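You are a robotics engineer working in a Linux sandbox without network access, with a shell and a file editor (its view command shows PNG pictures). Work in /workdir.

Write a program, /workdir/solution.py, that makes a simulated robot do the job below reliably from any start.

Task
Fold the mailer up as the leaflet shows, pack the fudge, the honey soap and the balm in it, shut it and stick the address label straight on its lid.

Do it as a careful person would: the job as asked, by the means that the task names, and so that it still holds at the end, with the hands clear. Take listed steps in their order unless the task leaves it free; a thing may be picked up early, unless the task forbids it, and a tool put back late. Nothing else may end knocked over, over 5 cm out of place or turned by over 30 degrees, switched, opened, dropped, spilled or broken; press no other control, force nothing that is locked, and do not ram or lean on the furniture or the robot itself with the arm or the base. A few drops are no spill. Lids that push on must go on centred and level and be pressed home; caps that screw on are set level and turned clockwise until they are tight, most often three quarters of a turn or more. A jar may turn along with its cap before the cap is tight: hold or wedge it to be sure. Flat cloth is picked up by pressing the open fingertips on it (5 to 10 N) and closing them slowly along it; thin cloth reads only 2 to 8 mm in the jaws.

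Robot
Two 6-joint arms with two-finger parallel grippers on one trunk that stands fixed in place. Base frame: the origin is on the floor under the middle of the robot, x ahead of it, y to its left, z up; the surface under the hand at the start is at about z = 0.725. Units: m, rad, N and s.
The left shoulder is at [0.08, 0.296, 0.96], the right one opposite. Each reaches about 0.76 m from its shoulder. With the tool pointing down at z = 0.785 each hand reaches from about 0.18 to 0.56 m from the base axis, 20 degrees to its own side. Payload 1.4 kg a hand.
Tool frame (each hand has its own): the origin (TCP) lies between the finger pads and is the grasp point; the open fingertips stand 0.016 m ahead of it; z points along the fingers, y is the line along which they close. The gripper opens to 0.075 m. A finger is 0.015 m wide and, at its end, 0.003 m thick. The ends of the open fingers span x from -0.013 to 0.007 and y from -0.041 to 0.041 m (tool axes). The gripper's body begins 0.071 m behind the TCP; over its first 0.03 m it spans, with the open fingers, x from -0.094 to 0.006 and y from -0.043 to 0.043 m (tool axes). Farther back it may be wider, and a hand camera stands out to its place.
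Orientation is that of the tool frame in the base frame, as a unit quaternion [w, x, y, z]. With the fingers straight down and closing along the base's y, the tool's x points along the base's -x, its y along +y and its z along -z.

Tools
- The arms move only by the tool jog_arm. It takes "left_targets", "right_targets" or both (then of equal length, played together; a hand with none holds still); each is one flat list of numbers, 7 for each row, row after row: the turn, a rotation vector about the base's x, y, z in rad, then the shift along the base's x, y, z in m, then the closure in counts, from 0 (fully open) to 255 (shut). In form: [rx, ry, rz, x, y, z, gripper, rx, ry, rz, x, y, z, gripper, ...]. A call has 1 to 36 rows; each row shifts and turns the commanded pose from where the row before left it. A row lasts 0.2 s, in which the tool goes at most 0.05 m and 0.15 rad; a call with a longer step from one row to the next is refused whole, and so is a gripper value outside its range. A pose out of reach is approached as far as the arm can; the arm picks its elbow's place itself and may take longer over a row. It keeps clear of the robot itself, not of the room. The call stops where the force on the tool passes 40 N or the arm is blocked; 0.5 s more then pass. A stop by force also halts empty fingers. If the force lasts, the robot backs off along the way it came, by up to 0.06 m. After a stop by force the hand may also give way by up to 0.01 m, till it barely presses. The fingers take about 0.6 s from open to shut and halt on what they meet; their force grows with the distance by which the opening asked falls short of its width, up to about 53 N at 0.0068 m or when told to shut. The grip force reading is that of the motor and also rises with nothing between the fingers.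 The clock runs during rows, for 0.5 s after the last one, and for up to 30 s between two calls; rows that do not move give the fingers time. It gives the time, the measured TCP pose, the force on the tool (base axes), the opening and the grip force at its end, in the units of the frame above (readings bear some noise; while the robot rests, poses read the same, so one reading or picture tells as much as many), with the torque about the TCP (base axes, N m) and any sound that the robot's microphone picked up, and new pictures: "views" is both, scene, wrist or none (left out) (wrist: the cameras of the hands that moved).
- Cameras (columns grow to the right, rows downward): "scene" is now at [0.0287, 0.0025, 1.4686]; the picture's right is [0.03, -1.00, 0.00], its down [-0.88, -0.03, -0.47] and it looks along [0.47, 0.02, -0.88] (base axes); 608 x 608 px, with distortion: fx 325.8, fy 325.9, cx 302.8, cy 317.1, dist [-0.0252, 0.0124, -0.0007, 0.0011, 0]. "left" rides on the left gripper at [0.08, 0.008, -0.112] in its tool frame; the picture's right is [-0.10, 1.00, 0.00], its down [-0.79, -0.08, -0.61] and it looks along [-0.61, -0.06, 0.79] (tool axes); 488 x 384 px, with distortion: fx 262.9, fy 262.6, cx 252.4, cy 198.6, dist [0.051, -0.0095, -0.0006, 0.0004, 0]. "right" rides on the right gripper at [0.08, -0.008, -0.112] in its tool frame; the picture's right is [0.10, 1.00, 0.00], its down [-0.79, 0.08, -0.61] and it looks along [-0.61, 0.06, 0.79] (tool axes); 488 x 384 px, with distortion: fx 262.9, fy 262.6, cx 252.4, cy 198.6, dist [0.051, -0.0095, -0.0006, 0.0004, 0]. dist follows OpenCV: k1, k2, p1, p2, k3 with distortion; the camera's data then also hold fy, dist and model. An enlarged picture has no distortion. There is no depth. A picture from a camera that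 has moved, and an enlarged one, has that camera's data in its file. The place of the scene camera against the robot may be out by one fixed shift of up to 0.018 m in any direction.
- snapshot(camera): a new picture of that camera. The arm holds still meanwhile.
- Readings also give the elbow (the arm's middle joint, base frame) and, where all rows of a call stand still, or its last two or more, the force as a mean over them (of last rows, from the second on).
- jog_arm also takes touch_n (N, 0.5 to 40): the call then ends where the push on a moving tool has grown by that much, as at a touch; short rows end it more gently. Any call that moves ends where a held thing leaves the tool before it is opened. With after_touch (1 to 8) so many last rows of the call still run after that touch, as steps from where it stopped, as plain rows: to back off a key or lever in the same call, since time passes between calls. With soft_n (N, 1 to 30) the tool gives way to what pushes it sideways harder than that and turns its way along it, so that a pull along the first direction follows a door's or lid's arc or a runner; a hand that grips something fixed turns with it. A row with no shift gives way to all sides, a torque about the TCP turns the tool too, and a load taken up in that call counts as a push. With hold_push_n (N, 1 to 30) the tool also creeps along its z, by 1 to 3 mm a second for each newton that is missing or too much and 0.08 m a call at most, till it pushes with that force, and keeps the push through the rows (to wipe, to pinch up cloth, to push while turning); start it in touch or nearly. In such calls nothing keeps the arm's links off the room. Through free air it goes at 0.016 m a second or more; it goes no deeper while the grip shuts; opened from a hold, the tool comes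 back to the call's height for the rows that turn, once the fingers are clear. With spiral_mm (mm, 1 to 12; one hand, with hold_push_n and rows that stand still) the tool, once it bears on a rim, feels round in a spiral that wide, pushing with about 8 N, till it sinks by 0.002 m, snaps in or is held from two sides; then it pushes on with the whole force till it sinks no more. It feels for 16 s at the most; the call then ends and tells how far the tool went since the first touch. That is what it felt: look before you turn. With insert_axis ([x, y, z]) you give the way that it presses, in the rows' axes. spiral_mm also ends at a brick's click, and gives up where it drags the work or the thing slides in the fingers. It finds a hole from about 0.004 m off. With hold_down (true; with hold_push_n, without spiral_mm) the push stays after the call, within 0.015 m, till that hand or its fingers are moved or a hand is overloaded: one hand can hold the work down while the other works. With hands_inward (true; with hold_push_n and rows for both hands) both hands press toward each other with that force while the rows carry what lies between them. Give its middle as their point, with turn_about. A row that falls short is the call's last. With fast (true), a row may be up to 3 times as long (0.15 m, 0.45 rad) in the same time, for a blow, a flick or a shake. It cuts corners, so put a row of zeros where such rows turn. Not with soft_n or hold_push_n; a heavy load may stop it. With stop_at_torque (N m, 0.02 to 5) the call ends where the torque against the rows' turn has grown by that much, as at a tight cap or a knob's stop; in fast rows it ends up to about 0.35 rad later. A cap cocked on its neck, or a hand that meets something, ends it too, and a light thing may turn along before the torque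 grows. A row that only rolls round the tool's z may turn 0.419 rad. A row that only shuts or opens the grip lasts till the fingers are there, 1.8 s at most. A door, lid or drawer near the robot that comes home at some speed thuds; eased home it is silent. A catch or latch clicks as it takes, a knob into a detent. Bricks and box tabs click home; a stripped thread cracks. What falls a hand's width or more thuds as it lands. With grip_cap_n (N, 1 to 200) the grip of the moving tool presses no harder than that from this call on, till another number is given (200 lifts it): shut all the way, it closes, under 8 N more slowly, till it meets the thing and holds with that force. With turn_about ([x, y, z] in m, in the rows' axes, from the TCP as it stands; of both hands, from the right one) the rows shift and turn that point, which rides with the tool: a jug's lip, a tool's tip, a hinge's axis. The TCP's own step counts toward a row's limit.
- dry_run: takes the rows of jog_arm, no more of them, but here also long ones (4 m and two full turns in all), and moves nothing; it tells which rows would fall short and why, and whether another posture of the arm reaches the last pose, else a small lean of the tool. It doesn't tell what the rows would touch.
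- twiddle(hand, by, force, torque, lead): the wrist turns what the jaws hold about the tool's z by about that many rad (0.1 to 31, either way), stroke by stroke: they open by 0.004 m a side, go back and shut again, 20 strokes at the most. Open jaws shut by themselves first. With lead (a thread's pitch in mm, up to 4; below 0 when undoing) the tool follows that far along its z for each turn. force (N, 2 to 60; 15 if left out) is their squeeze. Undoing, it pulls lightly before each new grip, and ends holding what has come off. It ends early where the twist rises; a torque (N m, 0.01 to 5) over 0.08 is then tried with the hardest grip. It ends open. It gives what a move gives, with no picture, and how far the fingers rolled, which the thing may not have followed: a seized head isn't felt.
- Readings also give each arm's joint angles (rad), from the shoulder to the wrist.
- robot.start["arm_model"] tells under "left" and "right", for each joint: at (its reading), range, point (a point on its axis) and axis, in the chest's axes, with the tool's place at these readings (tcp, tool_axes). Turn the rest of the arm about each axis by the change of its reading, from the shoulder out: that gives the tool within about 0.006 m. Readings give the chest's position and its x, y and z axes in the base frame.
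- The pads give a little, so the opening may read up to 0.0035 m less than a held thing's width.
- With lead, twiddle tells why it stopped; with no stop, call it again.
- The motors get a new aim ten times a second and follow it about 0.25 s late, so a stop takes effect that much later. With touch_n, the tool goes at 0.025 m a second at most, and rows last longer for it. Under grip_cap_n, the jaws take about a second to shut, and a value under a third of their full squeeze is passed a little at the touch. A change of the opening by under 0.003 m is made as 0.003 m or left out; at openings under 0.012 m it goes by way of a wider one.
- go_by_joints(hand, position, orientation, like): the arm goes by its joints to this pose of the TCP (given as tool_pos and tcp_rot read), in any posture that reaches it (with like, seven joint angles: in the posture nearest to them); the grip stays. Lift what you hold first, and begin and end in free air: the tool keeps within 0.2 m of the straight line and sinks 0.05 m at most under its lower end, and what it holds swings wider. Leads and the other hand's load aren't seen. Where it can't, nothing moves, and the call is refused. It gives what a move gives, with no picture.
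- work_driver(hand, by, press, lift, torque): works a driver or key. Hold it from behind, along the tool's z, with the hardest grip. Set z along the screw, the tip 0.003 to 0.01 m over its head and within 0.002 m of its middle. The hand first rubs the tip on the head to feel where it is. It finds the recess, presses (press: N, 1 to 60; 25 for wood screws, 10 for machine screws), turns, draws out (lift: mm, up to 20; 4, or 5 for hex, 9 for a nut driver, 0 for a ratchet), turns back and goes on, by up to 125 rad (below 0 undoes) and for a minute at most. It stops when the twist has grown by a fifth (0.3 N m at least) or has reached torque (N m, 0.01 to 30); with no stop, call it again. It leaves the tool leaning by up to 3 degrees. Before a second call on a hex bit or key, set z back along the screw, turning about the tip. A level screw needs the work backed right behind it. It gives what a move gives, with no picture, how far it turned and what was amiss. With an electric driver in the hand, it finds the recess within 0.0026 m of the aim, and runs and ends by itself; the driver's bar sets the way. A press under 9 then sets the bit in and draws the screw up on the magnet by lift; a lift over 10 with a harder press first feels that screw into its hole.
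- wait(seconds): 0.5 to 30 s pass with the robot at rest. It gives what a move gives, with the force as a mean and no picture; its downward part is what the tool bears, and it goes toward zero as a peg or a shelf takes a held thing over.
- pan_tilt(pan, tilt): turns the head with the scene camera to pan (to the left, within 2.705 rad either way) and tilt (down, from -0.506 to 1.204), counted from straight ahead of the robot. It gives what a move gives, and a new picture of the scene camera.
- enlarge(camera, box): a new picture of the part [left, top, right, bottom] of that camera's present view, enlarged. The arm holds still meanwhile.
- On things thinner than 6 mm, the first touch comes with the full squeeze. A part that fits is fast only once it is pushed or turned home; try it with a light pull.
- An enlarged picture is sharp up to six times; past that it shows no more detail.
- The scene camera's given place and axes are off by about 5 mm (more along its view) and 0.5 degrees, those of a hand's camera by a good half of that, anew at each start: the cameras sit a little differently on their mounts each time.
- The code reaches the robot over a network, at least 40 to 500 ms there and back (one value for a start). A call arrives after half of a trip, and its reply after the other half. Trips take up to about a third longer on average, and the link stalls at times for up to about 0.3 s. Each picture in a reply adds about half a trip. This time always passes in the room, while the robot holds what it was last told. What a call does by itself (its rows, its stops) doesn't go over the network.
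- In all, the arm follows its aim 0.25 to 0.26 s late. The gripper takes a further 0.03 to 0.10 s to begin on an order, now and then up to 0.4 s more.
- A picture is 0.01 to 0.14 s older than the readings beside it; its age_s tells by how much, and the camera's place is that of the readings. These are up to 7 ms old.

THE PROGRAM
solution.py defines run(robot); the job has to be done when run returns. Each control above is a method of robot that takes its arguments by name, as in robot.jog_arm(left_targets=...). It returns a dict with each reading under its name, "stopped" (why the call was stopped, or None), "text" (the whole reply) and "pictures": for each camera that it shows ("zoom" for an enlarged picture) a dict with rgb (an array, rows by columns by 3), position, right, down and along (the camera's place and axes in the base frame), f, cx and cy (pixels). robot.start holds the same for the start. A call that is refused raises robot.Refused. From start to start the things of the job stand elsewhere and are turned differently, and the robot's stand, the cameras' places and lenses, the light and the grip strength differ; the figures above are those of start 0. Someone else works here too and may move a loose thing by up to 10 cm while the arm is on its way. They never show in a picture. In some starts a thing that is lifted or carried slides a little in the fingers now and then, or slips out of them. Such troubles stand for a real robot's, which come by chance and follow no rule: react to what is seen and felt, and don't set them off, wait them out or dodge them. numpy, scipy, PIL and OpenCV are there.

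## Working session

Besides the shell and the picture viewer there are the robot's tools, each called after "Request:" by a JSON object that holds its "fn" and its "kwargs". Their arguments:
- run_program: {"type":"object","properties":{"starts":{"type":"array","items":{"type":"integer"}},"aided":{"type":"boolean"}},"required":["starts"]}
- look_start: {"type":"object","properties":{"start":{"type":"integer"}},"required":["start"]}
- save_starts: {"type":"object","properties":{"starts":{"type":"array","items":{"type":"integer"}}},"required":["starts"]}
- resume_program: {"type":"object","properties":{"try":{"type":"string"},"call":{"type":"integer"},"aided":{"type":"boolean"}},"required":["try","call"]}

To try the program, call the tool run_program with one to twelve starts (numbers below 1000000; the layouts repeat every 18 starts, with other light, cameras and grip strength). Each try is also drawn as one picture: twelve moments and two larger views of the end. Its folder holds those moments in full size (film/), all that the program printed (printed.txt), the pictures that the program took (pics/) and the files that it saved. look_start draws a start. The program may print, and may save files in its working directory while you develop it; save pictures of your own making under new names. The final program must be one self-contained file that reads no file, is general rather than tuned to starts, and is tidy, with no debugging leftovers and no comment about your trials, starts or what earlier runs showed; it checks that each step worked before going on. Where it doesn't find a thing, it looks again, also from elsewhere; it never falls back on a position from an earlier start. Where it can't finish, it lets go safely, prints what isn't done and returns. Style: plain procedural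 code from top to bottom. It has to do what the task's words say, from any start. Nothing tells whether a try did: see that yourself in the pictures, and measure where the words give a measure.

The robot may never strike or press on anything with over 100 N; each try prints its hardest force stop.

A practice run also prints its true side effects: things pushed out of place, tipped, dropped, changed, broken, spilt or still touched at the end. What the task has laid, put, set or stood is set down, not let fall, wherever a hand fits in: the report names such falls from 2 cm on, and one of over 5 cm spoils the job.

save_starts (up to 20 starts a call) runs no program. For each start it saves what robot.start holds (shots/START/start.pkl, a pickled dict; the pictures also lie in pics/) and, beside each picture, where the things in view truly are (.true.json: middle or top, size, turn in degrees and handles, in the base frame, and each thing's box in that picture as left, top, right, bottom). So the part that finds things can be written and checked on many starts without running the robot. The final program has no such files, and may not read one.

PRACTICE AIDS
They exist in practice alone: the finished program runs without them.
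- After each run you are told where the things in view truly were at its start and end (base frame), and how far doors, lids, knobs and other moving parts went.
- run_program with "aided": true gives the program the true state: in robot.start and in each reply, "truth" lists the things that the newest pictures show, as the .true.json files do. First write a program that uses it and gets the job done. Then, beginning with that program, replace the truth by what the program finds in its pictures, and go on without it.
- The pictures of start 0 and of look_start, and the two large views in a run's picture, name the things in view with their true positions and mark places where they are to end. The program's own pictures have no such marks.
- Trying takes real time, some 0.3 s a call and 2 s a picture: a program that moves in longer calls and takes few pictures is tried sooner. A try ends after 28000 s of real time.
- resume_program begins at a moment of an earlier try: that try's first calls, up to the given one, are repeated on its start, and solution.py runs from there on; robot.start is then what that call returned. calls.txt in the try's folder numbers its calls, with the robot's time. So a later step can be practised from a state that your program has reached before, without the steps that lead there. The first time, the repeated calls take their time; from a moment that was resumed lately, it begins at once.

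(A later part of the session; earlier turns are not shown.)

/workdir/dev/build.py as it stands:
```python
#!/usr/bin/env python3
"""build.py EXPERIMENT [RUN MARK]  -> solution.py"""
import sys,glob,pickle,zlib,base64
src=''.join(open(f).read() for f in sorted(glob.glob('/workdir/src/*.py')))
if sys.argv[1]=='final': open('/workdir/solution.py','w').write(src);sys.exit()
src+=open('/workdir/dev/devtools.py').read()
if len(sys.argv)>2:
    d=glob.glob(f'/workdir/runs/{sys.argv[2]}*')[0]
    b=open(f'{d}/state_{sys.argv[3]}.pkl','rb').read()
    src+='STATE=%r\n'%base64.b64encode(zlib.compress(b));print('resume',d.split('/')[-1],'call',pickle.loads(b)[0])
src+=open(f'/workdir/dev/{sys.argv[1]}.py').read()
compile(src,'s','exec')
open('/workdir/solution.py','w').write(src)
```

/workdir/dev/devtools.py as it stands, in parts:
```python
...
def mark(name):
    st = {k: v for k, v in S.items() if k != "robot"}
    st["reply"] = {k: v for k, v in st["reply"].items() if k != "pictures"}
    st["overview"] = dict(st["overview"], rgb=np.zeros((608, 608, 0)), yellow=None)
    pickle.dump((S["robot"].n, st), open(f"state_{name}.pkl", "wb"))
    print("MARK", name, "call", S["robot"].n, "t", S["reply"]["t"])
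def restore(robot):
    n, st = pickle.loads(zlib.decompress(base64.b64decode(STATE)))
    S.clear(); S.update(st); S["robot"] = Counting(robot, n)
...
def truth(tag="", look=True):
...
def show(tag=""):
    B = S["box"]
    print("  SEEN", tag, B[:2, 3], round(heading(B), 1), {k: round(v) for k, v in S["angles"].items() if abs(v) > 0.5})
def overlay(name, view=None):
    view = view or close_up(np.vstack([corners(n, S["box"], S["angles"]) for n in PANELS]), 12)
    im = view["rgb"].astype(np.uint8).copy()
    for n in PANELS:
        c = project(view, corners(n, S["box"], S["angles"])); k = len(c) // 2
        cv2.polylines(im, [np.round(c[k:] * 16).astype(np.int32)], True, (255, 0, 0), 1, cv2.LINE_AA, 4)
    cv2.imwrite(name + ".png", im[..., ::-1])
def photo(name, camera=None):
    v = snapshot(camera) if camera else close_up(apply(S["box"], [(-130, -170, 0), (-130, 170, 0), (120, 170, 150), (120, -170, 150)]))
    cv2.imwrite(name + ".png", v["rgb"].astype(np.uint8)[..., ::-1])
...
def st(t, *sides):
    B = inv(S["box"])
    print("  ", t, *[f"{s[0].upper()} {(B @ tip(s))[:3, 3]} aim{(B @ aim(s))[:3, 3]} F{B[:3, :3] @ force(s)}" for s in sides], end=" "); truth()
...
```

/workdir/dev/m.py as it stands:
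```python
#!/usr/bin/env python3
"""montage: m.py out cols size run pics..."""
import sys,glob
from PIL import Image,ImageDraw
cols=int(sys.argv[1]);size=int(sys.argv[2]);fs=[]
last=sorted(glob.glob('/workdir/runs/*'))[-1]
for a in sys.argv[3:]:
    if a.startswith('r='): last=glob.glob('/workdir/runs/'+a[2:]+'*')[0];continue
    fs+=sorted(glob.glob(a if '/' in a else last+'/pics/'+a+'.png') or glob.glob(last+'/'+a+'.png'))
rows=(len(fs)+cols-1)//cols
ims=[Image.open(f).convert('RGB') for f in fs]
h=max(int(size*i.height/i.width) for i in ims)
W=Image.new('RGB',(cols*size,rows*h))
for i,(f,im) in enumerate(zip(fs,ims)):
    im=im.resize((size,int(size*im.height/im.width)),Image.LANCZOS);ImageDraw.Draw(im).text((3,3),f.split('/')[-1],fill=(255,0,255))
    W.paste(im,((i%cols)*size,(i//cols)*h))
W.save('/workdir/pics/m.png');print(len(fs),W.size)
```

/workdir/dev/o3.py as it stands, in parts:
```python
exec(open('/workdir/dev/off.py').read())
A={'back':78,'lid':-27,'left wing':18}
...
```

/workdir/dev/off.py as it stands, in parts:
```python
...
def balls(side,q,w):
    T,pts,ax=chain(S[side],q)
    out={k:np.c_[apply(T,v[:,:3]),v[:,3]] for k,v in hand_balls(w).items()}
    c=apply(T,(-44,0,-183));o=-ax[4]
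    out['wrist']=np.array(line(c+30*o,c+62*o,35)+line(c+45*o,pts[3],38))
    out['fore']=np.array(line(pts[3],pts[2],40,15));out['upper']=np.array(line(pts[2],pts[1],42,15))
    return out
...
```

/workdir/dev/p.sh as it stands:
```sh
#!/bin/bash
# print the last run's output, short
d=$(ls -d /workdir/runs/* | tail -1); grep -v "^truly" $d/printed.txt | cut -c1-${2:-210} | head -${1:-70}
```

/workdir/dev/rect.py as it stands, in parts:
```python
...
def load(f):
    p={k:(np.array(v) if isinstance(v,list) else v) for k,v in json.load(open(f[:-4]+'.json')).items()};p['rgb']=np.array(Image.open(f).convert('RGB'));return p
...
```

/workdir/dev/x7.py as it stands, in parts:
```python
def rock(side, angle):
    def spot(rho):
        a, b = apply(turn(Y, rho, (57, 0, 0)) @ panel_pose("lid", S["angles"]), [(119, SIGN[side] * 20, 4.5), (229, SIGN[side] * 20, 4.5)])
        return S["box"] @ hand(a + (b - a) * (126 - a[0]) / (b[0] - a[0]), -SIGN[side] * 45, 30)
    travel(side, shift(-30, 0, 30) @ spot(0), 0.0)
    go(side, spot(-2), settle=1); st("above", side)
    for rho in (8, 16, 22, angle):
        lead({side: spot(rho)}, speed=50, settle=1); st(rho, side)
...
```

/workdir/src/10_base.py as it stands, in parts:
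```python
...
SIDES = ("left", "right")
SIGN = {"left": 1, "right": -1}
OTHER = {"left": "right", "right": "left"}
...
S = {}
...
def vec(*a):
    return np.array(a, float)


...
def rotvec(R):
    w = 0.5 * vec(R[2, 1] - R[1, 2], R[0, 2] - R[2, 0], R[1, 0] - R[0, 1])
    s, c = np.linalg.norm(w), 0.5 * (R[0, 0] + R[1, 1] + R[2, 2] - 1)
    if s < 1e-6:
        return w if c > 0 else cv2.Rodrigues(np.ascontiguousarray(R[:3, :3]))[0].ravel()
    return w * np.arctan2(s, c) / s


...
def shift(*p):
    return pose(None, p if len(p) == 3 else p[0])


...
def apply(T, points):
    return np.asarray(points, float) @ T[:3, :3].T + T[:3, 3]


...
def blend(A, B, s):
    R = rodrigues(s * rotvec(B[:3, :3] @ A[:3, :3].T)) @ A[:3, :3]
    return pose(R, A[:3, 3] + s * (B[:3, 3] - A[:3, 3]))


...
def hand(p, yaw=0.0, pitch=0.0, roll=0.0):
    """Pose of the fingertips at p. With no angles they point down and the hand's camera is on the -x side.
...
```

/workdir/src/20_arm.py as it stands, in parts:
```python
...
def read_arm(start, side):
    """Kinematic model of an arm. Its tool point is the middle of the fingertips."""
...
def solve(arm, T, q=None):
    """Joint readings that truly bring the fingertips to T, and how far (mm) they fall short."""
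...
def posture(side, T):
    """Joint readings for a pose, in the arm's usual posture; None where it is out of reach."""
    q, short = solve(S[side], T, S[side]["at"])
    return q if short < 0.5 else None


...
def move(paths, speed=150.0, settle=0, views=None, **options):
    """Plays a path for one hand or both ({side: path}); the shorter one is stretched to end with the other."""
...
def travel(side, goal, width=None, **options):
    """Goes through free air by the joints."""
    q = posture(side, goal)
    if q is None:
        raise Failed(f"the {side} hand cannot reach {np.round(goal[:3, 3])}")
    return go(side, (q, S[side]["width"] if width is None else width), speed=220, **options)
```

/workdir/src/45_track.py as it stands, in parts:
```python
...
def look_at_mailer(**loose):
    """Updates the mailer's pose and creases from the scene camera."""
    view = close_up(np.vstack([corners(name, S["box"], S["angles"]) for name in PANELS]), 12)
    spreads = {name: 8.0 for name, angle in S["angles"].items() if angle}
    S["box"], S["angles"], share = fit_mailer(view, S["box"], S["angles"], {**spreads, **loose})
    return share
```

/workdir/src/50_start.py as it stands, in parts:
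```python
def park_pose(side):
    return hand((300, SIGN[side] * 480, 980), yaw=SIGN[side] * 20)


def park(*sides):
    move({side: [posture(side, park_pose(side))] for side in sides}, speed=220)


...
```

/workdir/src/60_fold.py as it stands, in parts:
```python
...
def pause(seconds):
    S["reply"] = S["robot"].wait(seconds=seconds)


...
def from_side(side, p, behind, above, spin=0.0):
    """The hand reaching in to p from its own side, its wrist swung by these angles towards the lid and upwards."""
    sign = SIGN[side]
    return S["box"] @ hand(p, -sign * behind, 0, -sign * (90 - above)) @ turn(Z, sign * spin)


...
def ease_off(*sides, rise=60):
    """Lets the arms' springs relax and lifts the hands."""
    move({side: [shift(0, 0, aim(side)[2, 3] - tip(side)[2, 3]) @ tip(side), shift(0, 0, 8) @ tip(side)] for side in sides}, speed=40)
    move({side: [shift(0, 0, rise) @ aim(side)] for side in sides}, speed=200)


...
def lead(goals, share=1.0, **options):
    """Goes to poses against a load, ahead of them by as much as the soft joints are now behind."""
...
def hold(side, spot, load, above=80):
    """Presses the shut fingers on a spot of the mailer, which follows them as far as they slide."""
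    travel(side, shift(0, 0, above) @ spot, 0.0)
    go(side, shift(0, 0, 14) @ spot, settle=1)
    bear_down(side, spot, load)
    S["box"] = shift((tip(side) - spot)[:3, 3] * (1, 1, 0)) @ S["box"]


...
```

```bash
cd /workdir; dev/p.sh 24 260
```

```text
   above L [126.1  25.9 147.8] aim[126.   20.  147.3] F[-4.6  1.2 -0.2] T 188  box[378, 26, 727],-88,0 B=78 Lbe=-10 Lw=18 L=-26 T=-1
   8 L [128.1  20.6 109.5] aim[125.9  14.2 109.3] F[-2.5  1.8  0.4] T 190  box[378, 26, 729],-88,2 B=71 Lbe=-10 Lw=18 L=-26 Rbe=-13 T=-1
   16 L [125.7  19.2  88.6] aim[123.8  13.5  88.6] F[1.6 0.1 1. ] T 192  box[379, 26, 734],-88,7 B=69 Lbe=-10 Lw=18 L=-27 Rbe=-12 T=-1
   22 L [127.5  19.   75.9] aim[124.2  14.3  76.1] F[-0.3  0.7  1.6] T 194  box[381, 26, 741],-88,14 B=69 Lbe=-9 Lw=18 L=-28 Rbe=-10 T=-1
   27 L [125.8  20.9  67.1] aim[122.7  15.3  67.2] F[-1.3  0.3  1.9] T 196  box[381, 26, 746],-87,19 B=68 Lbe=-7 Lw=18 L=-28 Rbe=-9 T=-1
   [SHORT] 197 right row 3 (row 3: the arm would meet the robot's body; short by 0.015 m and 0.035 rad)
     bear 4.0 [-5.5 -2.2 12.3] [-0.7 -2.6 -0.1]
     bear -1.6000000000000014 [-1.7 -1.9  1.5] [2.7 1.5 2.2]
     bear 3.5999999999999988 [-1.1  1.4  7.7] [ 1.5 -0.4 -0.2]
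   under R [-102.5  -25.5   -0. ] aim[-110.7  -28.8   -5.2] F[-1.1  1.4  7.7] T 203  box[382, 26, 746],-88,19 B=68 Lbe=-8 Lw=18 L=-28 T=-1
   released R [-102.4  -25.     0.1] aim[-110.7  -28.8   -5.2] F[-0.7  0.4  6.7] T 206  box[382, 26, 745],-88,18 B=68 Lbe=-8 Lw=18 L=-28 T=-1
MARK under call 207 t 306.8
   holder above R [-102.4  -25.     0.1] aim[-110.7  -28.8   -5.2] F[-0.7  0.7  6.2] L [12.3 -8.8 23.8] aim[ 10. -15.  23.] F[-2.7  3.   1.2] T 209  box[382, 26, 745],-88,18 B=68 Lbe=-8 L=-28 Rbe=-8
   [stop] 212 stopped in row 4 (left hand): the force on the tool passed its limit at 44 N (the readings are from after the stop); the commanded pose is now the mea
     bear 20.0 [-1.   4.2 17.6] [ 6.1 -0.6  4.6]
   [stop] 213 stopped in row 7 (left hand): the force on the tool passed its limit at 46 N (the readings are from after the stop); the commanded pose is now the mea
     bear 28.0 [-3.2  4.5 17.8] [ 7.5 -2.2  5.1]
   [stop] 214 stopped in row 7 (left hand): the force on the tool passed its limit at 45 N (the readings are from after the stop); the commanded pose is now the mea
     bear 36.0 [-0.9  2.5 19.1] [ 8.1 -2.2  5.2]
   holder down R [-101.9  -24.7    1.2] aim[-110.7  -28.8   -5.2] F[-0.9  1.4  0.5] L [ 18.  -17.4   3.4] aim[ 18.  -17.4   3.4] F[-0.8  2.5 19.1] T 215  box[389, 18, 726],-89,0 B=69 F=19 Lbe=-10 L=-27 Rbe=-10
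0.48084291187739464
  SEEN  [410.7  17.4] 1.1 {'left wing': 19, 'back': 70, 'lid': -29, 'front': 20}
MARK held call 217 t 317.1
   30 R [-113.7  -20.9   10.7] aim[-118.4  -29.     8. ] F[-0.5  4.4 -5.1] T 219  box[390, 18, 726],-88,0 B=69 F=22 Lbe=-10 L=-27 Rbe=-10
```

```bash
cd /workdir
cp dev/x7.py dev/keep_front.py
sed -i 's/STIFFNESS = .*/STIFFNESS = np.array([500, 500, 350, 18, 13, 11.0])/' src/10_base.py
cat > dev/x8.py <<'EOF'
def ear(side, wall):
    name, sign = f"{side} {wall} ear", SIGN[side]
    u = -82 if wall == "front" else 82
    way = ((-12, -25, 40), (15, -25, 40), (45, -20, 40), (70, -17, 40), (95, -15, 40), (120, -15, 40), (135, -15, 40), (148, -15, 40)) if wall == "front" else \
          ((-25, 10, 35), (10, 0, 35), (45, -10, 35), (70, -18, 35), (95, -25, 35), (120, -35, 35), (135, -38, 35), (148, -40, 35))
    poses = [from_side(side, on(name, e, (u, sign * (89.85 + 40), -7)), az, el) for e, az, el in way]
    out = S["box"][:3, :3] @ vec(0, sign * 45, 70)
    travel(side, shift(out) @ poses[0], 0.0)
    go(side, shift(0.6 * out * (1, 1, 0.3)) @ poses[0], poses[0], speed=100, settle=1); st("at", side)
    for (e, *_), T in zip(way[1:], poses[1:]):
        lead({side: T}, settle=0); st(e, side)
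    pause(4); st("held", side); photo(name.replace(" ", "_"))
    go(side, poses[5], poses[4], poses[3], shift(out) @ poses[3], speed=100); st("free", side, OTHER[side])
    S["angles"][name] = 88
def run(robot):
    restore(robot)
    s, o = "left", "right"
    hold(o, S["box"] @ hand((0, -20, CARD), 90, 22), 22); st("hold", o)
    ear(s, "front"); mark("lfe")
    ear(s, "back")
    ease_off(o); park(*SIDES)
    print(look_at_mailer()); show(); truth(); overlay("ov"); mark("lears")
EOF
python3 dev/build.py x8 046 front
```

```text
resume 046_start0 call 252
```

Request:
{"fn": "resume_program", "kwargs": {"try": "046_start0", "call": 252, "aided": true}}

```text
start 0: the program ran to its end; ended at 413 s after 58 calls; force stops 4, the hardest at 46 N; side effects: none; picture: runs/047_start0/film.png
truly, at the start (base frame, m): mailer middle [0.406, -0.031, 0.726], turned -90.0 degrees; fudge middle [0.55, 0.192, 0.734], turned 158.0 degrees; mailer inside top [0.41, -0.031, 0.728], turned -90.0 degrees; honey soap middle [0.38, 0.367, 0.734], turned -55.0 degrees; balm middle [0.502, 0.295, 0.734], turned 175.0 degrees; address label middle [0.464, -0.336, 0.8], turned -123.0 degrees; mailer left inner wall middle [0.405, 0.164, 0.726], turned to 0.0 degrees (shut 90.0, open 0.0); mailer left wall top middle [0.405, 0.129, 0.726], turned to 0.0 degrees (shut 90.0, open 0.0); mailer left outer wall middle [0.406, 0.094, 0.726], turned to -0.0 degrees (shut 90.0, open 0.0); label feeder middle [0.498, -0.358, 0.762], turned -123.0 degrees; mailer left front ear middle [0.319, 0.084, 0.726], turned to -0.0 degrees (shut 90.0, open 0.0); mailer left back ear middle [0.492, 0.085, 0.726], turned to 0.0 degrees (shut 90.0, open 0.0); mailer left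 lid wing middle [0.58, 0.075, 0.726], turned to 0.0 degrees (shut 90.0, open 0.0); mailer front wall middle [0.318, -0.031, 0.726], turned to 0.0 degrees (shut 90.0, open 0.0); mailer right inner wall middle [0.406, -0.225, 0.726], turned to 0.0 degrees (shut 90.0, open 0.0); mailer back wall middle [0.494, -0.03, 0.726], turned to -0.0 degrees (shut 90.0, open 0.0)
truly, at the end (base frame, m): mailer middle [0.414, 0.001, 0.726], turned -84.0 degrees; fudge middle [0.441, 0.343, 0.734], turned -106.0 degrees; mailer inside top [0.418, 0.001, 0.728], turned -84.0 degrees; honey soap middle [0.379, 0.367, 0.734], turned -55.0 degrees; balm middle [0.501, 0.289, 0.734], turned 175.0 degrees; address label middle [0.464, -0.336, 0.8], turned -123.0 degrees; label feeder middle [0.498, -0.358, 0.762], turned -123.0 degrees; mailer left inner wall middle [0.394, 0.194, 0.727], turned to -0.0 degrees (shut 90.0, open 0.0); mailer right inner wall middle [0.433, -0.192, 0.727], turned to -0.1 degrees (shut 90.0, open 0.0); mailer left wall top middle [0.397, 0.16, 0.727], turned to 0.9 degrees (shut 90.0, open 0.0); mailer right front ear middle [0.364, -0.12, 0.756], turned to -0.9 degrees (shut 90.0, open 0.0); mailer right wall top middle [0.43, -0.158, 0.727], turned to 0.1 degrees (shut 90.0, open 0.0); mailer left front ear middle [0.342, 0.109, 0.756], turned to 0.8 degrees (shut 90.0, open 0.0)
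truly, parts that move: mailer left inner wall turns from 90 (shut) to 0 (open) degrees: 0 at the start, 0 to 0 on the way, -0 at the end; mailer left wall top turns from 90 (shut) to 0 (open) degrees: 0 at the start, 0 to 1.1 on the way, 0.9 at the end; mailer left outer wall turns from 90 (shut) to 0 (open) degrees: -0 at the start, -0 to 0.8 on the way, 0 at the end; mailer left front ear turns from 90 (shut) to 0 (open) degrees: -0 at the start, -8.2 to 0.8 on the way, 0.8 at the end; mailer left back ear turns from 90 (shut) to 0 (open) degrees: 0 at the start, -9.9 to 121 on the way, 69.3 at the end; mailer left lid wing turns from 90 (shut) to 0 (open) degrees: 0 at the start, 0 to 17.7 on the way, 17.4 at the end; mailer front wall turns from 90 (shut) to 0 (open) degrees: 0 at the start, 0 to 138.9 on the way, 81.8 at the end; mailer right inner wall turns from 90 (shut) to 0 (open) degrees: 0 at the start, -0.1 to 0 on the way, -0.1 at the end
=-10 Rfe=-1
   120 L [-22.7  77.9  30. ] aim[-22.7  76.2  31.8] F[0.1 0.7 1.5] T 273  box[404, -7, 726],-84,0 B=71 F=82 Lbe=-10 Lfe=1 Lt=1 Rbe=-10 Rfe=-1
   135 L [-26.3  68.1  31.4] aim[-25.7  66.   32.8] F[0.8 0.1 0.6] T 275  box[404, -7, 726],-84,0 B=71 F=82 Lbe=-10 Lfe=1 Lt=1 Rbe=-10 Rfe=-1
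   148 L [-32.1  60.5  29. ] aim[-30.8  58.3  31.6] F[-0.2  1.2  2.5] T 277  box[404, -7, 726],-84,0 B=71 F=82 Lbe=-10 Lfe=1 Lt=1 Rbe=-10 Rfe=-1
   held L [-32.1  60.5  28.5] aim[-30.8  58.3  31.6] F[-0.2  0.5  1.5] T 279  box[404, -7, 726],-84,0 B=71 F=82 Lbe=-10 Lfe=1 Lt=1 Rbe=-10 Rfe=-1
   free L [-24.2 158.3  96.2] aim[-25.1 156.5 100.9] F[-0.7 -1.4 -3.4] R [  4.6 -31.8   3.1] aim[-24.3 -41.9 -19.8] F[ 1.2 -1.7  7.3] T 282  box[404, -7, 726],-84,0 B=71 F=82 Lfe=1 Lt=1 Rbe=-10 Rfe=-1
MARK lfe call 282 t 383.3
   at L [ 88.4 125.7  14.4] aim[ 87.9 122.5  18. ] F[2.1 0.3 0.3] T 285  box[404, -7, 726],-84,0 B=71 F=82 Lbe=-10 Lw=17 Lt=1 Rbe=-10 Rfe=-1
   10 L [ 67.4 131.   22.2] aim[ 65.6 127.9  28.6] F[ 4.2 -0.3 -2.4] T 287  box[404, -6, 726],-84,0 B=71 F=82 Lbe=14 Lw=17 Lt=1 Rbe=-10 Rfe=-1
   45 L [ 39.6 124.7  33.1] aim[ 40.9 121.3  37.6] F[ 2.7  2.8 -2.7] T 289  box[404, -6, 726],-84,0 B=73 F=82 Lbe=32 Lfe=1 Lw=17 Lt=1 Rfe=-1
   70 L [ 30.9 111.8  36.9] aim[ 32. 108.  41.] F[ 1.6  1.9 -3.3] T 291  box[404, -6, 726],-84,0 B=73 F=82 Lbe=54 Lfe=1 Lw=17 Lt=1 Rfe=-1
   95 L [24.8 94.2 39.8] aim[26.4 90.8 43. ] F[ 1.5  1.2 -4.1] T 293  box[404, -6, 726],-84,0 B=73 F=82 Lbe=76 Lfe=1 Lw=17 Lt=1 Rfe=-1
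   120 L [29.3 75.5 40.1] aim[28.6 73.3 41.8] F[0.5 1.1 1.1] T 295  box[404, -6, 726],-84,0 B=73 F=82 Lbe=99 Lfe=1 Lw=17 Lt=1 Rfe=-1
   135 L [30.9 67.1 35.9] aim[31.2 65.3 38.4] F[-0.3  1.4  2.1] T 297  box[404, -6, 726],-84,0 B=73 F=82 Lbe=110 Lfe=1 Lw=17 Lt=1 Rfe=-1
   148 L [35.4 60.6 33.2] aim[37.7 58.6 37.1] F[-1.9  1.   1.8] T 299  box[404, -6, 726],-84,0 B=73 F=82 Lbe=120 Lfe=1 Lw=17 Lt=1 Rbe=-10 Rfe=-1
   held L [36.1 60.3 33.2] aim[37.7 58.6 37.1] F[-1.   1.5  2.7] T 301  box[404, -6, 726],-84,0 B=73 F=82 Lbe=121 Lfe=1 Lw=17 Lt=1 Rbe=-10 Rfe=-1
   free L [ 31.3 159.  101.8] aim[ 31.6 156.5 106.6] F[ 1.2 -1.8 -2.7] R [  4.6 -31.8   3.1] aim[-24.3 -41.9 -19.8] F[ 0.5 -1.2  7. ] T 304  box[404, -6, 726],-84,0 B=73 F=82 Lbe=69 Lw=17 Lt=1 Rbe=-10 Rfe=-1
0.8181818181818182
  SEEN  [434.7  -0.4] 5.6 {'left wing': 20, 'back': 74, 'lid': -27, 'front': 84, 'left front ear': 88, 'left back ear': 85}
T 309  box[414, 1, 726],-84,0 Lfe=1 Lt=1 Rfe=-1
MARK lears call 310 t 411.9
```

```bash
cd /workdir; dev/p.sh 14 200
```

```text
     bear 17.6 [ 0.2  0.4 13.1] [-5.7 -4.8 -0.9]
     bear 25.6 [-1.2 -0.8 18.5] [-5.9 -5.9 -1.5]
     bear 30.8 [ 0.7  1.4 19.9] [-7.9 -8.7 -3. ]
   hold R [ -0.  -20.    0.3] aim[-24.3 -41.9 -19.8] F[ 0.8  1.4 19.9] T 260  box[398, 15, 726],-86,0 B=71 F=82 Lbe=-10 Lfe=-1 L=-26 Rbe=-10 Rfe=-1
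   [SHORT] 262 left  row 2 (row 2: the arm would meet the robot's body; short by 0.015 m and 0.0 rad)
   at L [-83.8 173.   73.1] aim[-83.8 173.   73.1] F[-0.5  1.   1.3] T 263  box[398, 15, 726],-86,0 B=71 F=82 Lfe=-1 Rbe=-10 Rfe=-1
   [SHORT] 264 left  row 1 (row 1: the arm would meet the robot's body; short by 0.013 m and 0.0 rad)
   15 L [-84.2 173.   73. ] aim[-84.2 173.   73. ] F[-0.5  0.5  0.4] T 265  box[398, 15, 726],-86,0 B=71 F=82 Lfe=-1 Rbe=-10 Rfe=-1
   [SHORT] 266 left  row 1 (row 1: the arm would meet the robot's body; short by 0.012 m and 0.017 rad)
   45 L [-81.3 172.3  72. ] aim[-81.3 172.3  72. ] F[-1.5 -0.3  1.8] T 267  box[398, 15, 726],-86,0 B=71 F=82 Lfe=-1 Rbe=-10 Rfe=-1
   [stop] 268 stopped in row 7 (right hand): the force on the tool passed its limit at 40 N (the readings are from after the stop); the commanded pose is now the me
   70 L [-27.  120.4  54.3] aim[-27.  120.4  54.3] F[ 1.7 -0.5 -2.9] T 269  box[404, -7, 726],-84,0 B=71 F=82 Lbe=-10 Lfe=1 Lt=1 Rbe=-10 Rfe=-1
   95 L [-17.5  96.   31.1] aim[-19.2  94.8  31.6] F[-2.7  0.2  1.4] T 271  box[404, -7, 726],-84,0 B=71 F=82 Lbe=-10 Lfe=1 Lt=1 Rbe=-10 Rfe=-1
   120 L [-22.7  77.9  30. ] aim[-22.7  76.2  31.8] F[0.1 0.7 1.5] T 273  box[404, -7, 726],-84,0 B=71 F=82 Lbe=-10 Lfe=1 Lt=1 Rbe=-10 Rfe=-1
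```

```bash
cd /workdir; python3 dev/m.py 4 400 shots/9/pics/*scene*.png shots/3/pics/*scene*.png shots/6/pics/*scene*.png shots/15/pics/*scene*.png shots/5/pics/*scene*.png shots/14/pics/*scene*.png shots/1/pics/*scene*.png shots/0/pics/*scene*.png; ls shots/9 shots/9/pics; python3 - <<'EOF'
import json,glob
for n in (9,):
    for f in glob.glob(f'/workdir/shots/{n}/pics/*scene*.true.json'):
        d=json.load(open(f)); print([ (t['name']) for t in (d if isinstance(d,list) else d.get('things',d))])
EOF
```

```text
8 (1600, 800)
shots/9:
pics
start.pkl

shots/9/pics:
000_left.json
000_left.png
000_left.true.json
000_right.json
000_right.png
000_right.true.json
000_scene.json
000_scene.png
000_scene.true.json
['mailer', 'fudge', 'mailer inside', 'honey soap', 'balm', 'address label', 'mailer right back ear', 'mailer right outer wall', 'mailer right wall top', 'mailer right lid wing', 'mailer right inner wall', 'mailer back wall', 'mailer left inner wall', 'mailer lid', 'mailer left wall top', 'mailer front wall']
```

View /workdir/pics/m.png

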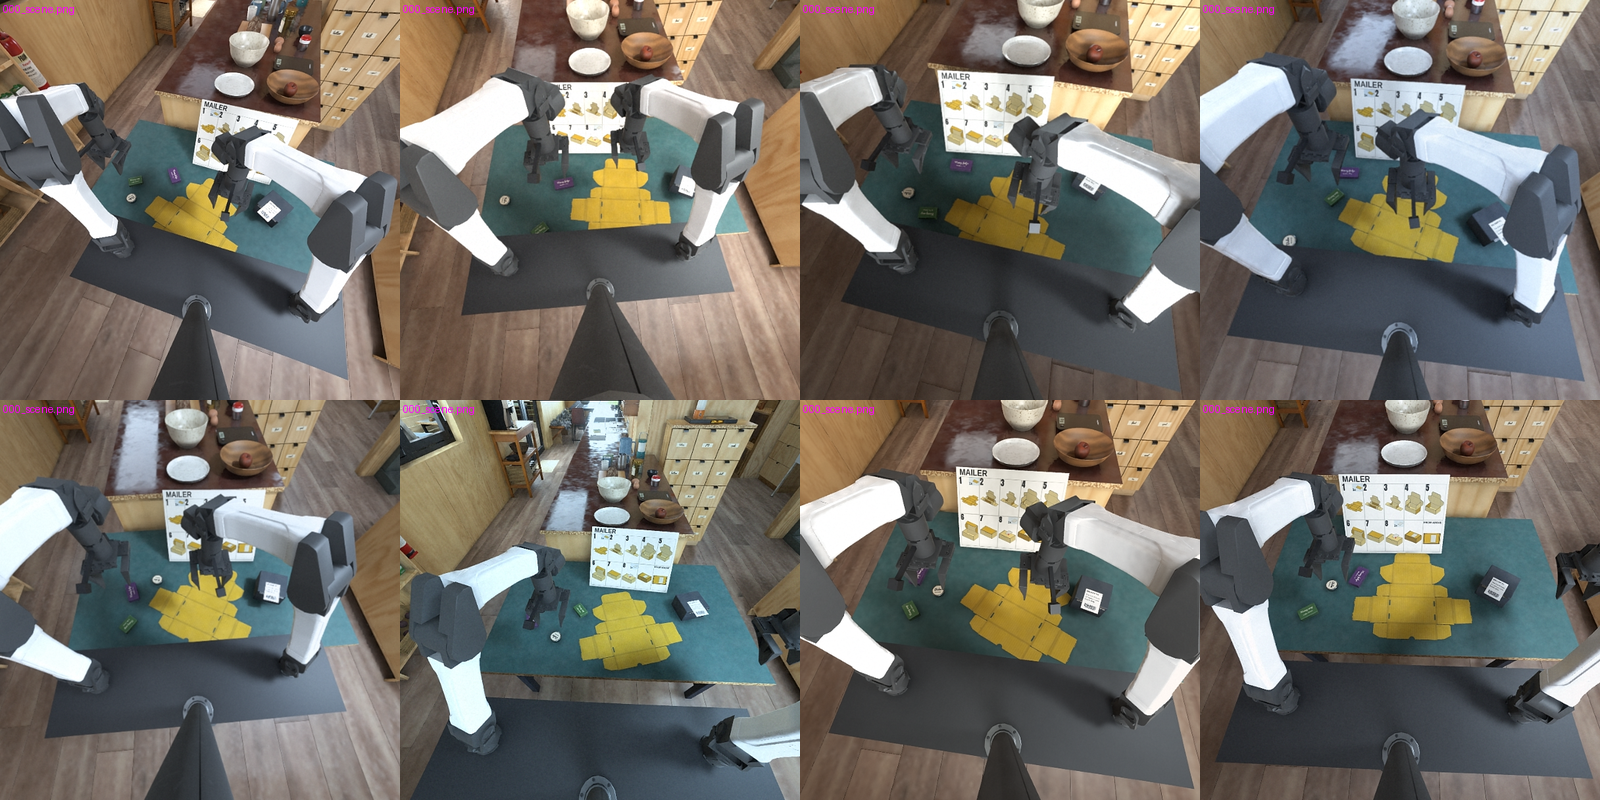

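```bash
cd /workdir; cat > dev/x9.py <<'EOF'
def rows_to(side, poses):
    flat, cur = [], S[side]["sent"]
    for T in poses:
        T = T @ shift(0, 0, -TIP)
        flat += [*map(float, rotvec(T[:3, :3] @ cur[:3, :3].T)), *map(float, (T[:3, 3] - cur[:3, 3]) / 1e3), 255.0]; cur = T
    return flat
def run(robot):
    S.clear(); S.update(robot=robot, reply=robot.start, scene=np.eye(4))
    for side in SIDES: S[side] = read_arm(robot.start, side)
    move({"right": [(park_pose("right"), 0.0)], "left": [(hand((400, 150, 900)), 0.0)]}, speed=220)
    rng = np.random.default_rng(1); out = []
    while len(out) < 160:
        yaw, pitch, roll = rng.uniform(-110, 40), rng.uniform(-10, 50), rng.uniform(-70, 50)
        y, z = rng.uniform(-60, 300), rng.uniform(730, 830)
        A, B = hand((430, y, z), yaw, pitch, roll), hand((170, y, z), yaw, pitch, roll)
        if A[2, 2] > -0.25 or posture("left", A) is None or posture("left", blend(A, B, 0.5)) is None: continue
        r = robot.dry_run(left_targets=rows_to("left", [A, B]))
        if len(out) < 4: print(r["text"][:600])
        out.append((A, B, r["text"]))
    pickle.dump(out, open("probe.pkl", "wb"))
EOF
python3 dev/build.py x9
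```

```text
(no output)
```

Request:
{"fn": "run_program", "kwargs": {"starts": [0], "aided": true}}

```text
start 0: the program ran to its end; ended at 27 s after 161 calls; force stops 0; side effects: none; picture: runs/048_start0/film.png
truly, at the start (base frame, m): mailer middle [0.406, -0.031, 0.726], turned -90.0 degrees; fudge middle [0.55, 0.192, 0.734], turned 158.0 degrees; mailer inside top [0.41, -0.031, 0.728], turned -90.0 degrees; honey soap middle [0.38, 0.367, 0.734], turned -55.0 degrees; balm middle [0.502, 0.295, 0.734], turned 175.0 degrees; address label middle [0.464, -0.336, 0.8], turned -123.0 degrees; mailer left inner wall middle [0.405, 0.164, 0.726], turned to 0.0 degrees (shut 90.0, open 0.0); mailer left wall top middle [0.405, 0.129, 0.726], turned to 0.0 degrees (shut 90.0, open 0.0); mailer left outer wall middle [0.406, 0.094, 0.726], turned to -0.0 degrees (shut 90.0, open 0.0); label feeder middle [0.498, -0.358, 0.762], turned -123.0 degrees; mailer left front ear middle [0.319, 0.084, 0.726], turned to -0.0 degrees (shut 90.0, open 0.0); mailer left back ear middle [0.492, 0.085, 0.726], turned to 0.0 degrees (shut 90.0, open 0.0); mailer left lid wing middle [0.58, 0.075, 0.726], turned to 0.0 degrees (shut 90.0, open 0.0); mailer front wall middle [0.318, -0.031, 0.726], turned to 0.0 degrees (shut 90.0, open 0.0); mailer right inner wall middle [0.406, -0.225, 0.726], turned to 0.0 degrees (shut 90.0, open 0.0); mailer back wall middle [0.494, -0.03, 0.726], turned to -0.0 degrees (shut 90.0, open 0.0)
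truly, at the end (base frame, m): mailer middle [0.406, -0.031, 0.726], turned -90.0 degrees; fudge middle [0.55, 0.192, 0.734], turned 158.0 degrees; mailer inside top [0.41, -0.031, 0.728], turned -90.0 degrees; honey soap middle [0.38, 0.367, 0.734], turned -55.0 degrees; balm middle [0.502, 0.295, 0.734], turned 175.0 degrees; address label middle [0.464, -0.336, 0.8], turned -123.0 degrees; mailer left inner wall middle [0.405, 0.164, 0.726], turned to 0.0 degrees (shut 90.0, open 0.0); mailer left wall top middle [0.405, 0.129, 0.726], turned to 0.0 degrees (shut 90.0, open 0.0); mailer left outer wall middle [0.406, 0.094, 0.726], turned to -0.0 degrees (shut 90.0, open 0.0); mailer left front ear middle [0.319, 0.084, 0.726], turned to -0.0 degrees (shut 90.0, open 0.0); mailer left back ear middle [0.492, 0.085, 0.726], turned to 0.0 degrees (shut 90.0, open 0.0); mailer left lid wing middle [0.58, 0.075, 0.726], turned to 0.0 degrees (shut 90.0, open 0.0); mailer front wall middle [0.318, -0.031, 0.726], turned to 0.0 degrees (shut 90.0, open 0.0); mailer back wall middle [0.494, -0.03, 0.726], turned to -0.0 degrees (shut 90.0, open 0.0); mailer lid middle [0.58, -0.03, 0.726], turned to -0.0 degrees (shut 90.0, open 0.0); label feeder middle [0.498, -0.358, 0.762], turned -123.0 degrees
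truly, parts that move: mailer left inner wall turns from 90 (shut) to 0 (open) degrees: 0 at the start, 0 to 0 on the way, 0 at the end; mailer left wall top turns from 90 (shut) to 0 (open) degrees: 0 at the start, 0 to 0 on the way, 0 at the end; mailer left outer wall turns from 90 (shut) to 0 (open) degrees: -0 at the start, -0 to -0 on the way, -0 at the end; mailer left front ear turns from 90 (shut) to 0 (open) degrees: -0 at the start, -0 to -0 on the way, -0 at the end; mailer left back ear turns from 90 (shut) to 0 (open) degrees: 0 at the start, 0 to 0 on the way, 0 at the end; mailer left lid wing turns from 90 (shut) to 0 (open) degrees: 0 at the start, 0 to 0 on the way, 0 at the end; mailer front wall turns from 90 (shut) to 0 (open) degrees: 0 at the start, 0 to 0 on the way, 0 at the end; mailer right inner wall turns from 90 (shut) to 0 (open) degrees: 0 at the start, 0 to 0 on the way, 0 at the end
left hand would fall short: row 2 (row 2: joint 6 at its end (1 is at the shoulder); short by 0.022 m and 0.0 rad; no clear posture reaches the last pose from here; it does with the tool turned by [0.087, 0.209, -0.471] rad about the base axes)
left hand would fall short: row 2 (row 2: the arm would meet the robot's body; short by 0.047 m and 0.0 rad; no clear posture reaches the last pose from here)
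left hand would fall short: row 2 (row 2: the arm would meet the robot's body; short by 0.138 m and 0.0 rad; no clear posture reaches the last pose from here)
every row is in reach
```

```bash
cd /workdir; cat > dev/o4.py <<'EOF'
exec(open('/workdir/dev/off.py').read())
D=pickle.load(open('/workdir/runs/048_start0/probe.pkl','rb'))
import collections
print(collections.Counter(re.sub(r'[\d.]+','',t.split(';')[0])[:80] for *_,t in D))
rows=[]
for A,B,t in D:
    m=re.search(r"short: row 2 \(row 2: the arm would meet the robot's body; short by ([\d.]+) m and ([\d.]+) rad",t)
    if not m or float(m[2])>0.01: continue
    T=shift(1e3*float(m[1]),0,0)@B
    q=posture('left',A)
    for s in np.linspace(0,1,8): q,e=solve(S['left'],blend(A,T,s),q)
    Bl=balls('left',q,0)
    d={k:(np.hypot(np.maximum(v[:,0]-165,0),np.maximum(np.abs(v[:,2]-892)-12,0))-v[:,3]).min() for k,v in Bl.items() if k!='upper'}
    k=min(d,key=d.get);rows.append((k,d[k],T,q))
for k in set(r[0] for r in rows):
    v=np.array([r[1] for r in rows if r[0]==k]);print(k,len(v),np.sort(v).round())
pickle.dump(rows,open('/workdir/dev/probe_rows.pkl','wb'))
EOF
python3 dev/o4.py
```

```text
Counter({"left hand would fall short: row  (row : the arm would meet the robot's body": 139, 'every row is in reach': 14, 'left hand would fall short: row  (row : joint  at its end ( is at the shoulder)': 7})
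cam 51 [-16. -16. -16. -16. -16. -16. -16. -16. -16. -16. -16. -16. -16. -13. -12. -12. -10.  -9.  -8.  -2.   2.   3.   4.   5.   6.   7.   8.   9.  10.  11.  11.  13.  13.  16.  17.  18.  20.  21.  23.  23.  23.  27.  29.
  30.  31.  32.  37.  38.  39.  49.  50.]
plate 19 [-12. -12. -12. -12. -12. -12. -12. -12. -12. -12. -12.  -9.  -8.  -7.  -7.  -3.   6.   7.  20.]
fore 2 [17. 58.]
motor 1 [-17.]
wrist 66 [-38. -38. -38. -38. -38. -38. -38. -38. -38. -36. -35. -35. -35. -35. -33. -33. -30. -29. -29. -29. -26. -23. -23. -23. -22. -17. -16. -16. -16. -14. -14. -14. -12. -10.  -9.  -8.  -8.  -5.  -4.  -2.  -0.   1.   7.
   7.   7.   9.  12.  12.  13.  17.  17.  17.  18.  20.  21.  22.  23.  24.  25.  27.  27.  32.  33.  36.  38.  39.]
```

```bash
cd /workdir; cat > dev/o5.py <<'EOF'
exec(open('/workdir/dev/off.py').read())
rows=pickle.load(open('/workdir/dev/probe_rows.pkl','rb'))
from scipy.optimize import least_squares
BL=[balls('left',r[3],0) for r in rows]
parts=['cam','plate','motor','wrist','fore','fA']
def res(x,ret=False):
    out=[];wh=[]
    for B in BL:
        d=[(np.hypot(np.maximum(B[k][:,0]-x[0],0),np.maximum(np.maximum(B[k][:,2]-x[2],x[1]-B[k][:,2]),0))+np.minimum(np.maximum(B[k][:,0]-x[0],np.maximum(B[k][:,2]-x[2],x[1]-B[k][:,2])),0)-B[k][:,3]).min()-x[3+i] for i,k in enumerate(parts)]
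        out.append(min(d));wh.append(parts[int(np.argmin(d))])
    return (np.array(out),wh) if ret else np.r_[out,0.05*(x[3:]-5)]
for x0 in ([165,880,904],[140,860,900],[165,700,900],[120,700,950]):
    r=least_squares(res,x0+[5]*6,loss='soft_l1',f_scale=5);print(r.x,r.cost,np.percentile(np.abs(res(r.x)),[50,80,95]))
d,w=res(r.x,True)
for k in parts: print(k,np.sort(d[np.array(w)==k]).round())
D=pickle.load(open('/workdir/runs/048_start0/probe.pkl','rb'))
print(sorted(float(m[1]) for *_,t in D for m in [re.search(r"short by ([\d.]+) m",t)] if m))
EOF
python3 dev/o5.py
```

```text
[335.9 897.7 848.1   5.   13.1  -5.  -11.9   5.   23.9] 32.18243437822249 [0.3 0.7 1.5]
[149.2 806.6 848.   14.8  10.6  15.7 -30.1   5.   18.7] 1278.8741298975463 [2.5 5.1 8.8]
[141.5 700.  841.7  22.3  -5.1  26.5 -22.9   5.   30.3] 2011.0672819274655 [ 3.4  6.9 10.9]
[145.2 666.9 846.7  18.   14.1  19.7 -28.6   5.   22.9] 1860.232140202485 [ 2.6  5.9 10.5]
cam [-40. -39. -28. -16. -10.  -9.  -9.  -8.  -8.  -8.  -6.  -6.  -5.  -5.  -5.  -5.  -4.  -4.  -4.  -4.  -4.  -4.  -4.  -4.  -4.  -3.  -2.  -2.  -2.  -2.  -2.  -2.  -2.  -2.  -2.  -2.  -2.  -2.  -2.  -2.  -2.  -1.  -0.
  -0.  -0.  -0.   0.   0.   1.   1.   1.   1.   1.   1.   1.   1.   2.   2.   2.   2.   2.   2.   2.   2.   3.   3.   3.   3.   3.   3.   4.   4.   4.   5.   5.   5.   5.   5.   6.   6.   6.   6.   7.   8.   8.   8.
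   9.   9.   9.   9.   9.  10.  11.]
plate [-7. -4. -3. -2. -2. -2. -2. -2. -1. -1. -0.  1.  2.  3.  4.  4.  5.  7.]
motor [-3. -3. -3.  1.  4.  5.]
wrist []
fore []
fA [-4. -3. -3. -2. -2. -2. -2. -1. -1. -1. -1. -0. -0.  0.  0.  1.  1.  2.  9. 10. 18. 66.]
[0.007, 0.007, 0.008, 0.01, 0.01, 0.01, 0.012, 0.012, 0.012, 0.012, 0.013, 0.014, 0.015, 0.015, 0.016, 0.017, 0.019, 0.022, 0.022, 0.023, 0.023, 0.023, 0.024, 0.025, 0.025, 0.025, 0.025, 0.026, 0.026, 0.027, 0.029, 0.029, 0.03, 0.03, 0.03, 0.033, 0.034, 0.037, 0.038, 0.038, 0.04, 0.041, 0.041, 0.042, 0.042, 0.043, 0.045, 0.047, 0.05, 0.05, 0.051, 0.055, 0.057, 0.058, 0.058, 0.061, 0.061, 0.064, 0.065, 0.066, 0.068, 0.07, 0.07, 0.07, 0.074, 0.076, 0.077, 0.079, 0.081, 0.083, 0.084, 0.084, 0.084, 0.085, 0.086, 0.087, 0.087, 0.087, 0.087, 0.088, 0.089, 0.092, 0.092, 0.095, 0.096, 0.098, 0.102, 0.103, 0.103, 0.104, 0.105, 0.105, 0.105, 0.107, 0.108, 0.108, 0.109, 0.109, 0.114, 0.117, 0.118, 0.121, 0.122, 0.122, 0.123, 0.124, 0.125, 0.125, 0.13, 0.13, 0.13, 0.131, 0.131, 0.133, 0.134, 0.134, 0.135, 0.137, 0.138, 0.139, 0.14, 0.141, 0.142, 0.145, 0.146, 0.146, 0.146, 0.148, 0.148, 0.149, 0.149, 0.149, 0.152, 0.152, 0.153, 0.156, 0.156, 0.158, 0.158, 0.16, 0.16, 0.161, 0.163, 0.166, 0.167, 0.167]
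```

```bash
cd /workdir; cat > dev/o5.py <<'EOF'
exec(open('/workdir/dev/off.py').read())
rows=pickle.load(open('/workdir/dev/probe_rows.pkl','rb'))
from scipy.optimize import least_squares
BL=[balls('left',r[3],0) for r in rows];TT=[r[2] for r in rows]
parts=['cam','plate','motor','wrist','fA']
def sd(P,x):
    a=P[:,0]-x[0];b=np.maximum(P[:,2]-x[2],x[1]-P[:,2])
    return np.hypot(np.maximum(a,0),np.maximum(b,0))+np.minimum(np.maximum(a,b),0)
def res(x,ret=False):
    out=[];wh=[]
    for B,T in zip(BL,TT):
        d=[(sd(B[k],x)-B[k][:,3]).min()-x[3+i] for i,k in enumerate(parts)]
        d[0]=sd(apply(T,np.linspace((0,0,x[11]),(x[8],x[10],x[9]),12)),x).min()-x[3]
        out.append(min(d));wh.append(parts[int(np.argmin(d))])
    return (np.array(out),wh) if ret else np.r_[out,0.05*(x[4:8]-10)]
for x0 in ([150,807,848],[140,825,850],[150,835,845]):
    r=least_squares(res,x0+[25,10,10,-10,10,85,-137,0,-137],loss='soft_l1',f_scale=3);print(r.x,r.cost,np.percentile(np.abs(res(r.x)),[50,80,95]))
    d,w=res(r.x,True);print({k:w.count(k) for k in parts})
EOF
python3 dev/o5.py
```

```text
[ 150.9  806.8  847.1   31.2    8.7   14.9  -40.5   17.6   86.2 -135.     8.6 -140.7] 595.4841251993569 [1.3 3.2 7.1]
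{'cam': 89, 'plate': 15, 'motor': 8, 'wrist': 0, 'fA': 27}
[ 150.3  806.7  847.3   31.4    9.5   15.5  -38.4   17.8   86.4 -135.3    8.6 -141.6] 596.4074223660701 [1.3 3.3 7.2]
{'cam': 90, 'plate': 16, 'motor': 7, 'wrist': 0, 'fA': 26}
[ 152.1  806.6  847.5   30.4    7.3   13.2  -30.6   16.3   85.6 -134.9    8.7 -140.7] 594.6766869812915 [1.4 2.9 7.4]
{'cam': 91, 'plate': 14, 'motor': 7, 'wrist': 0, 'fA': 27}
```

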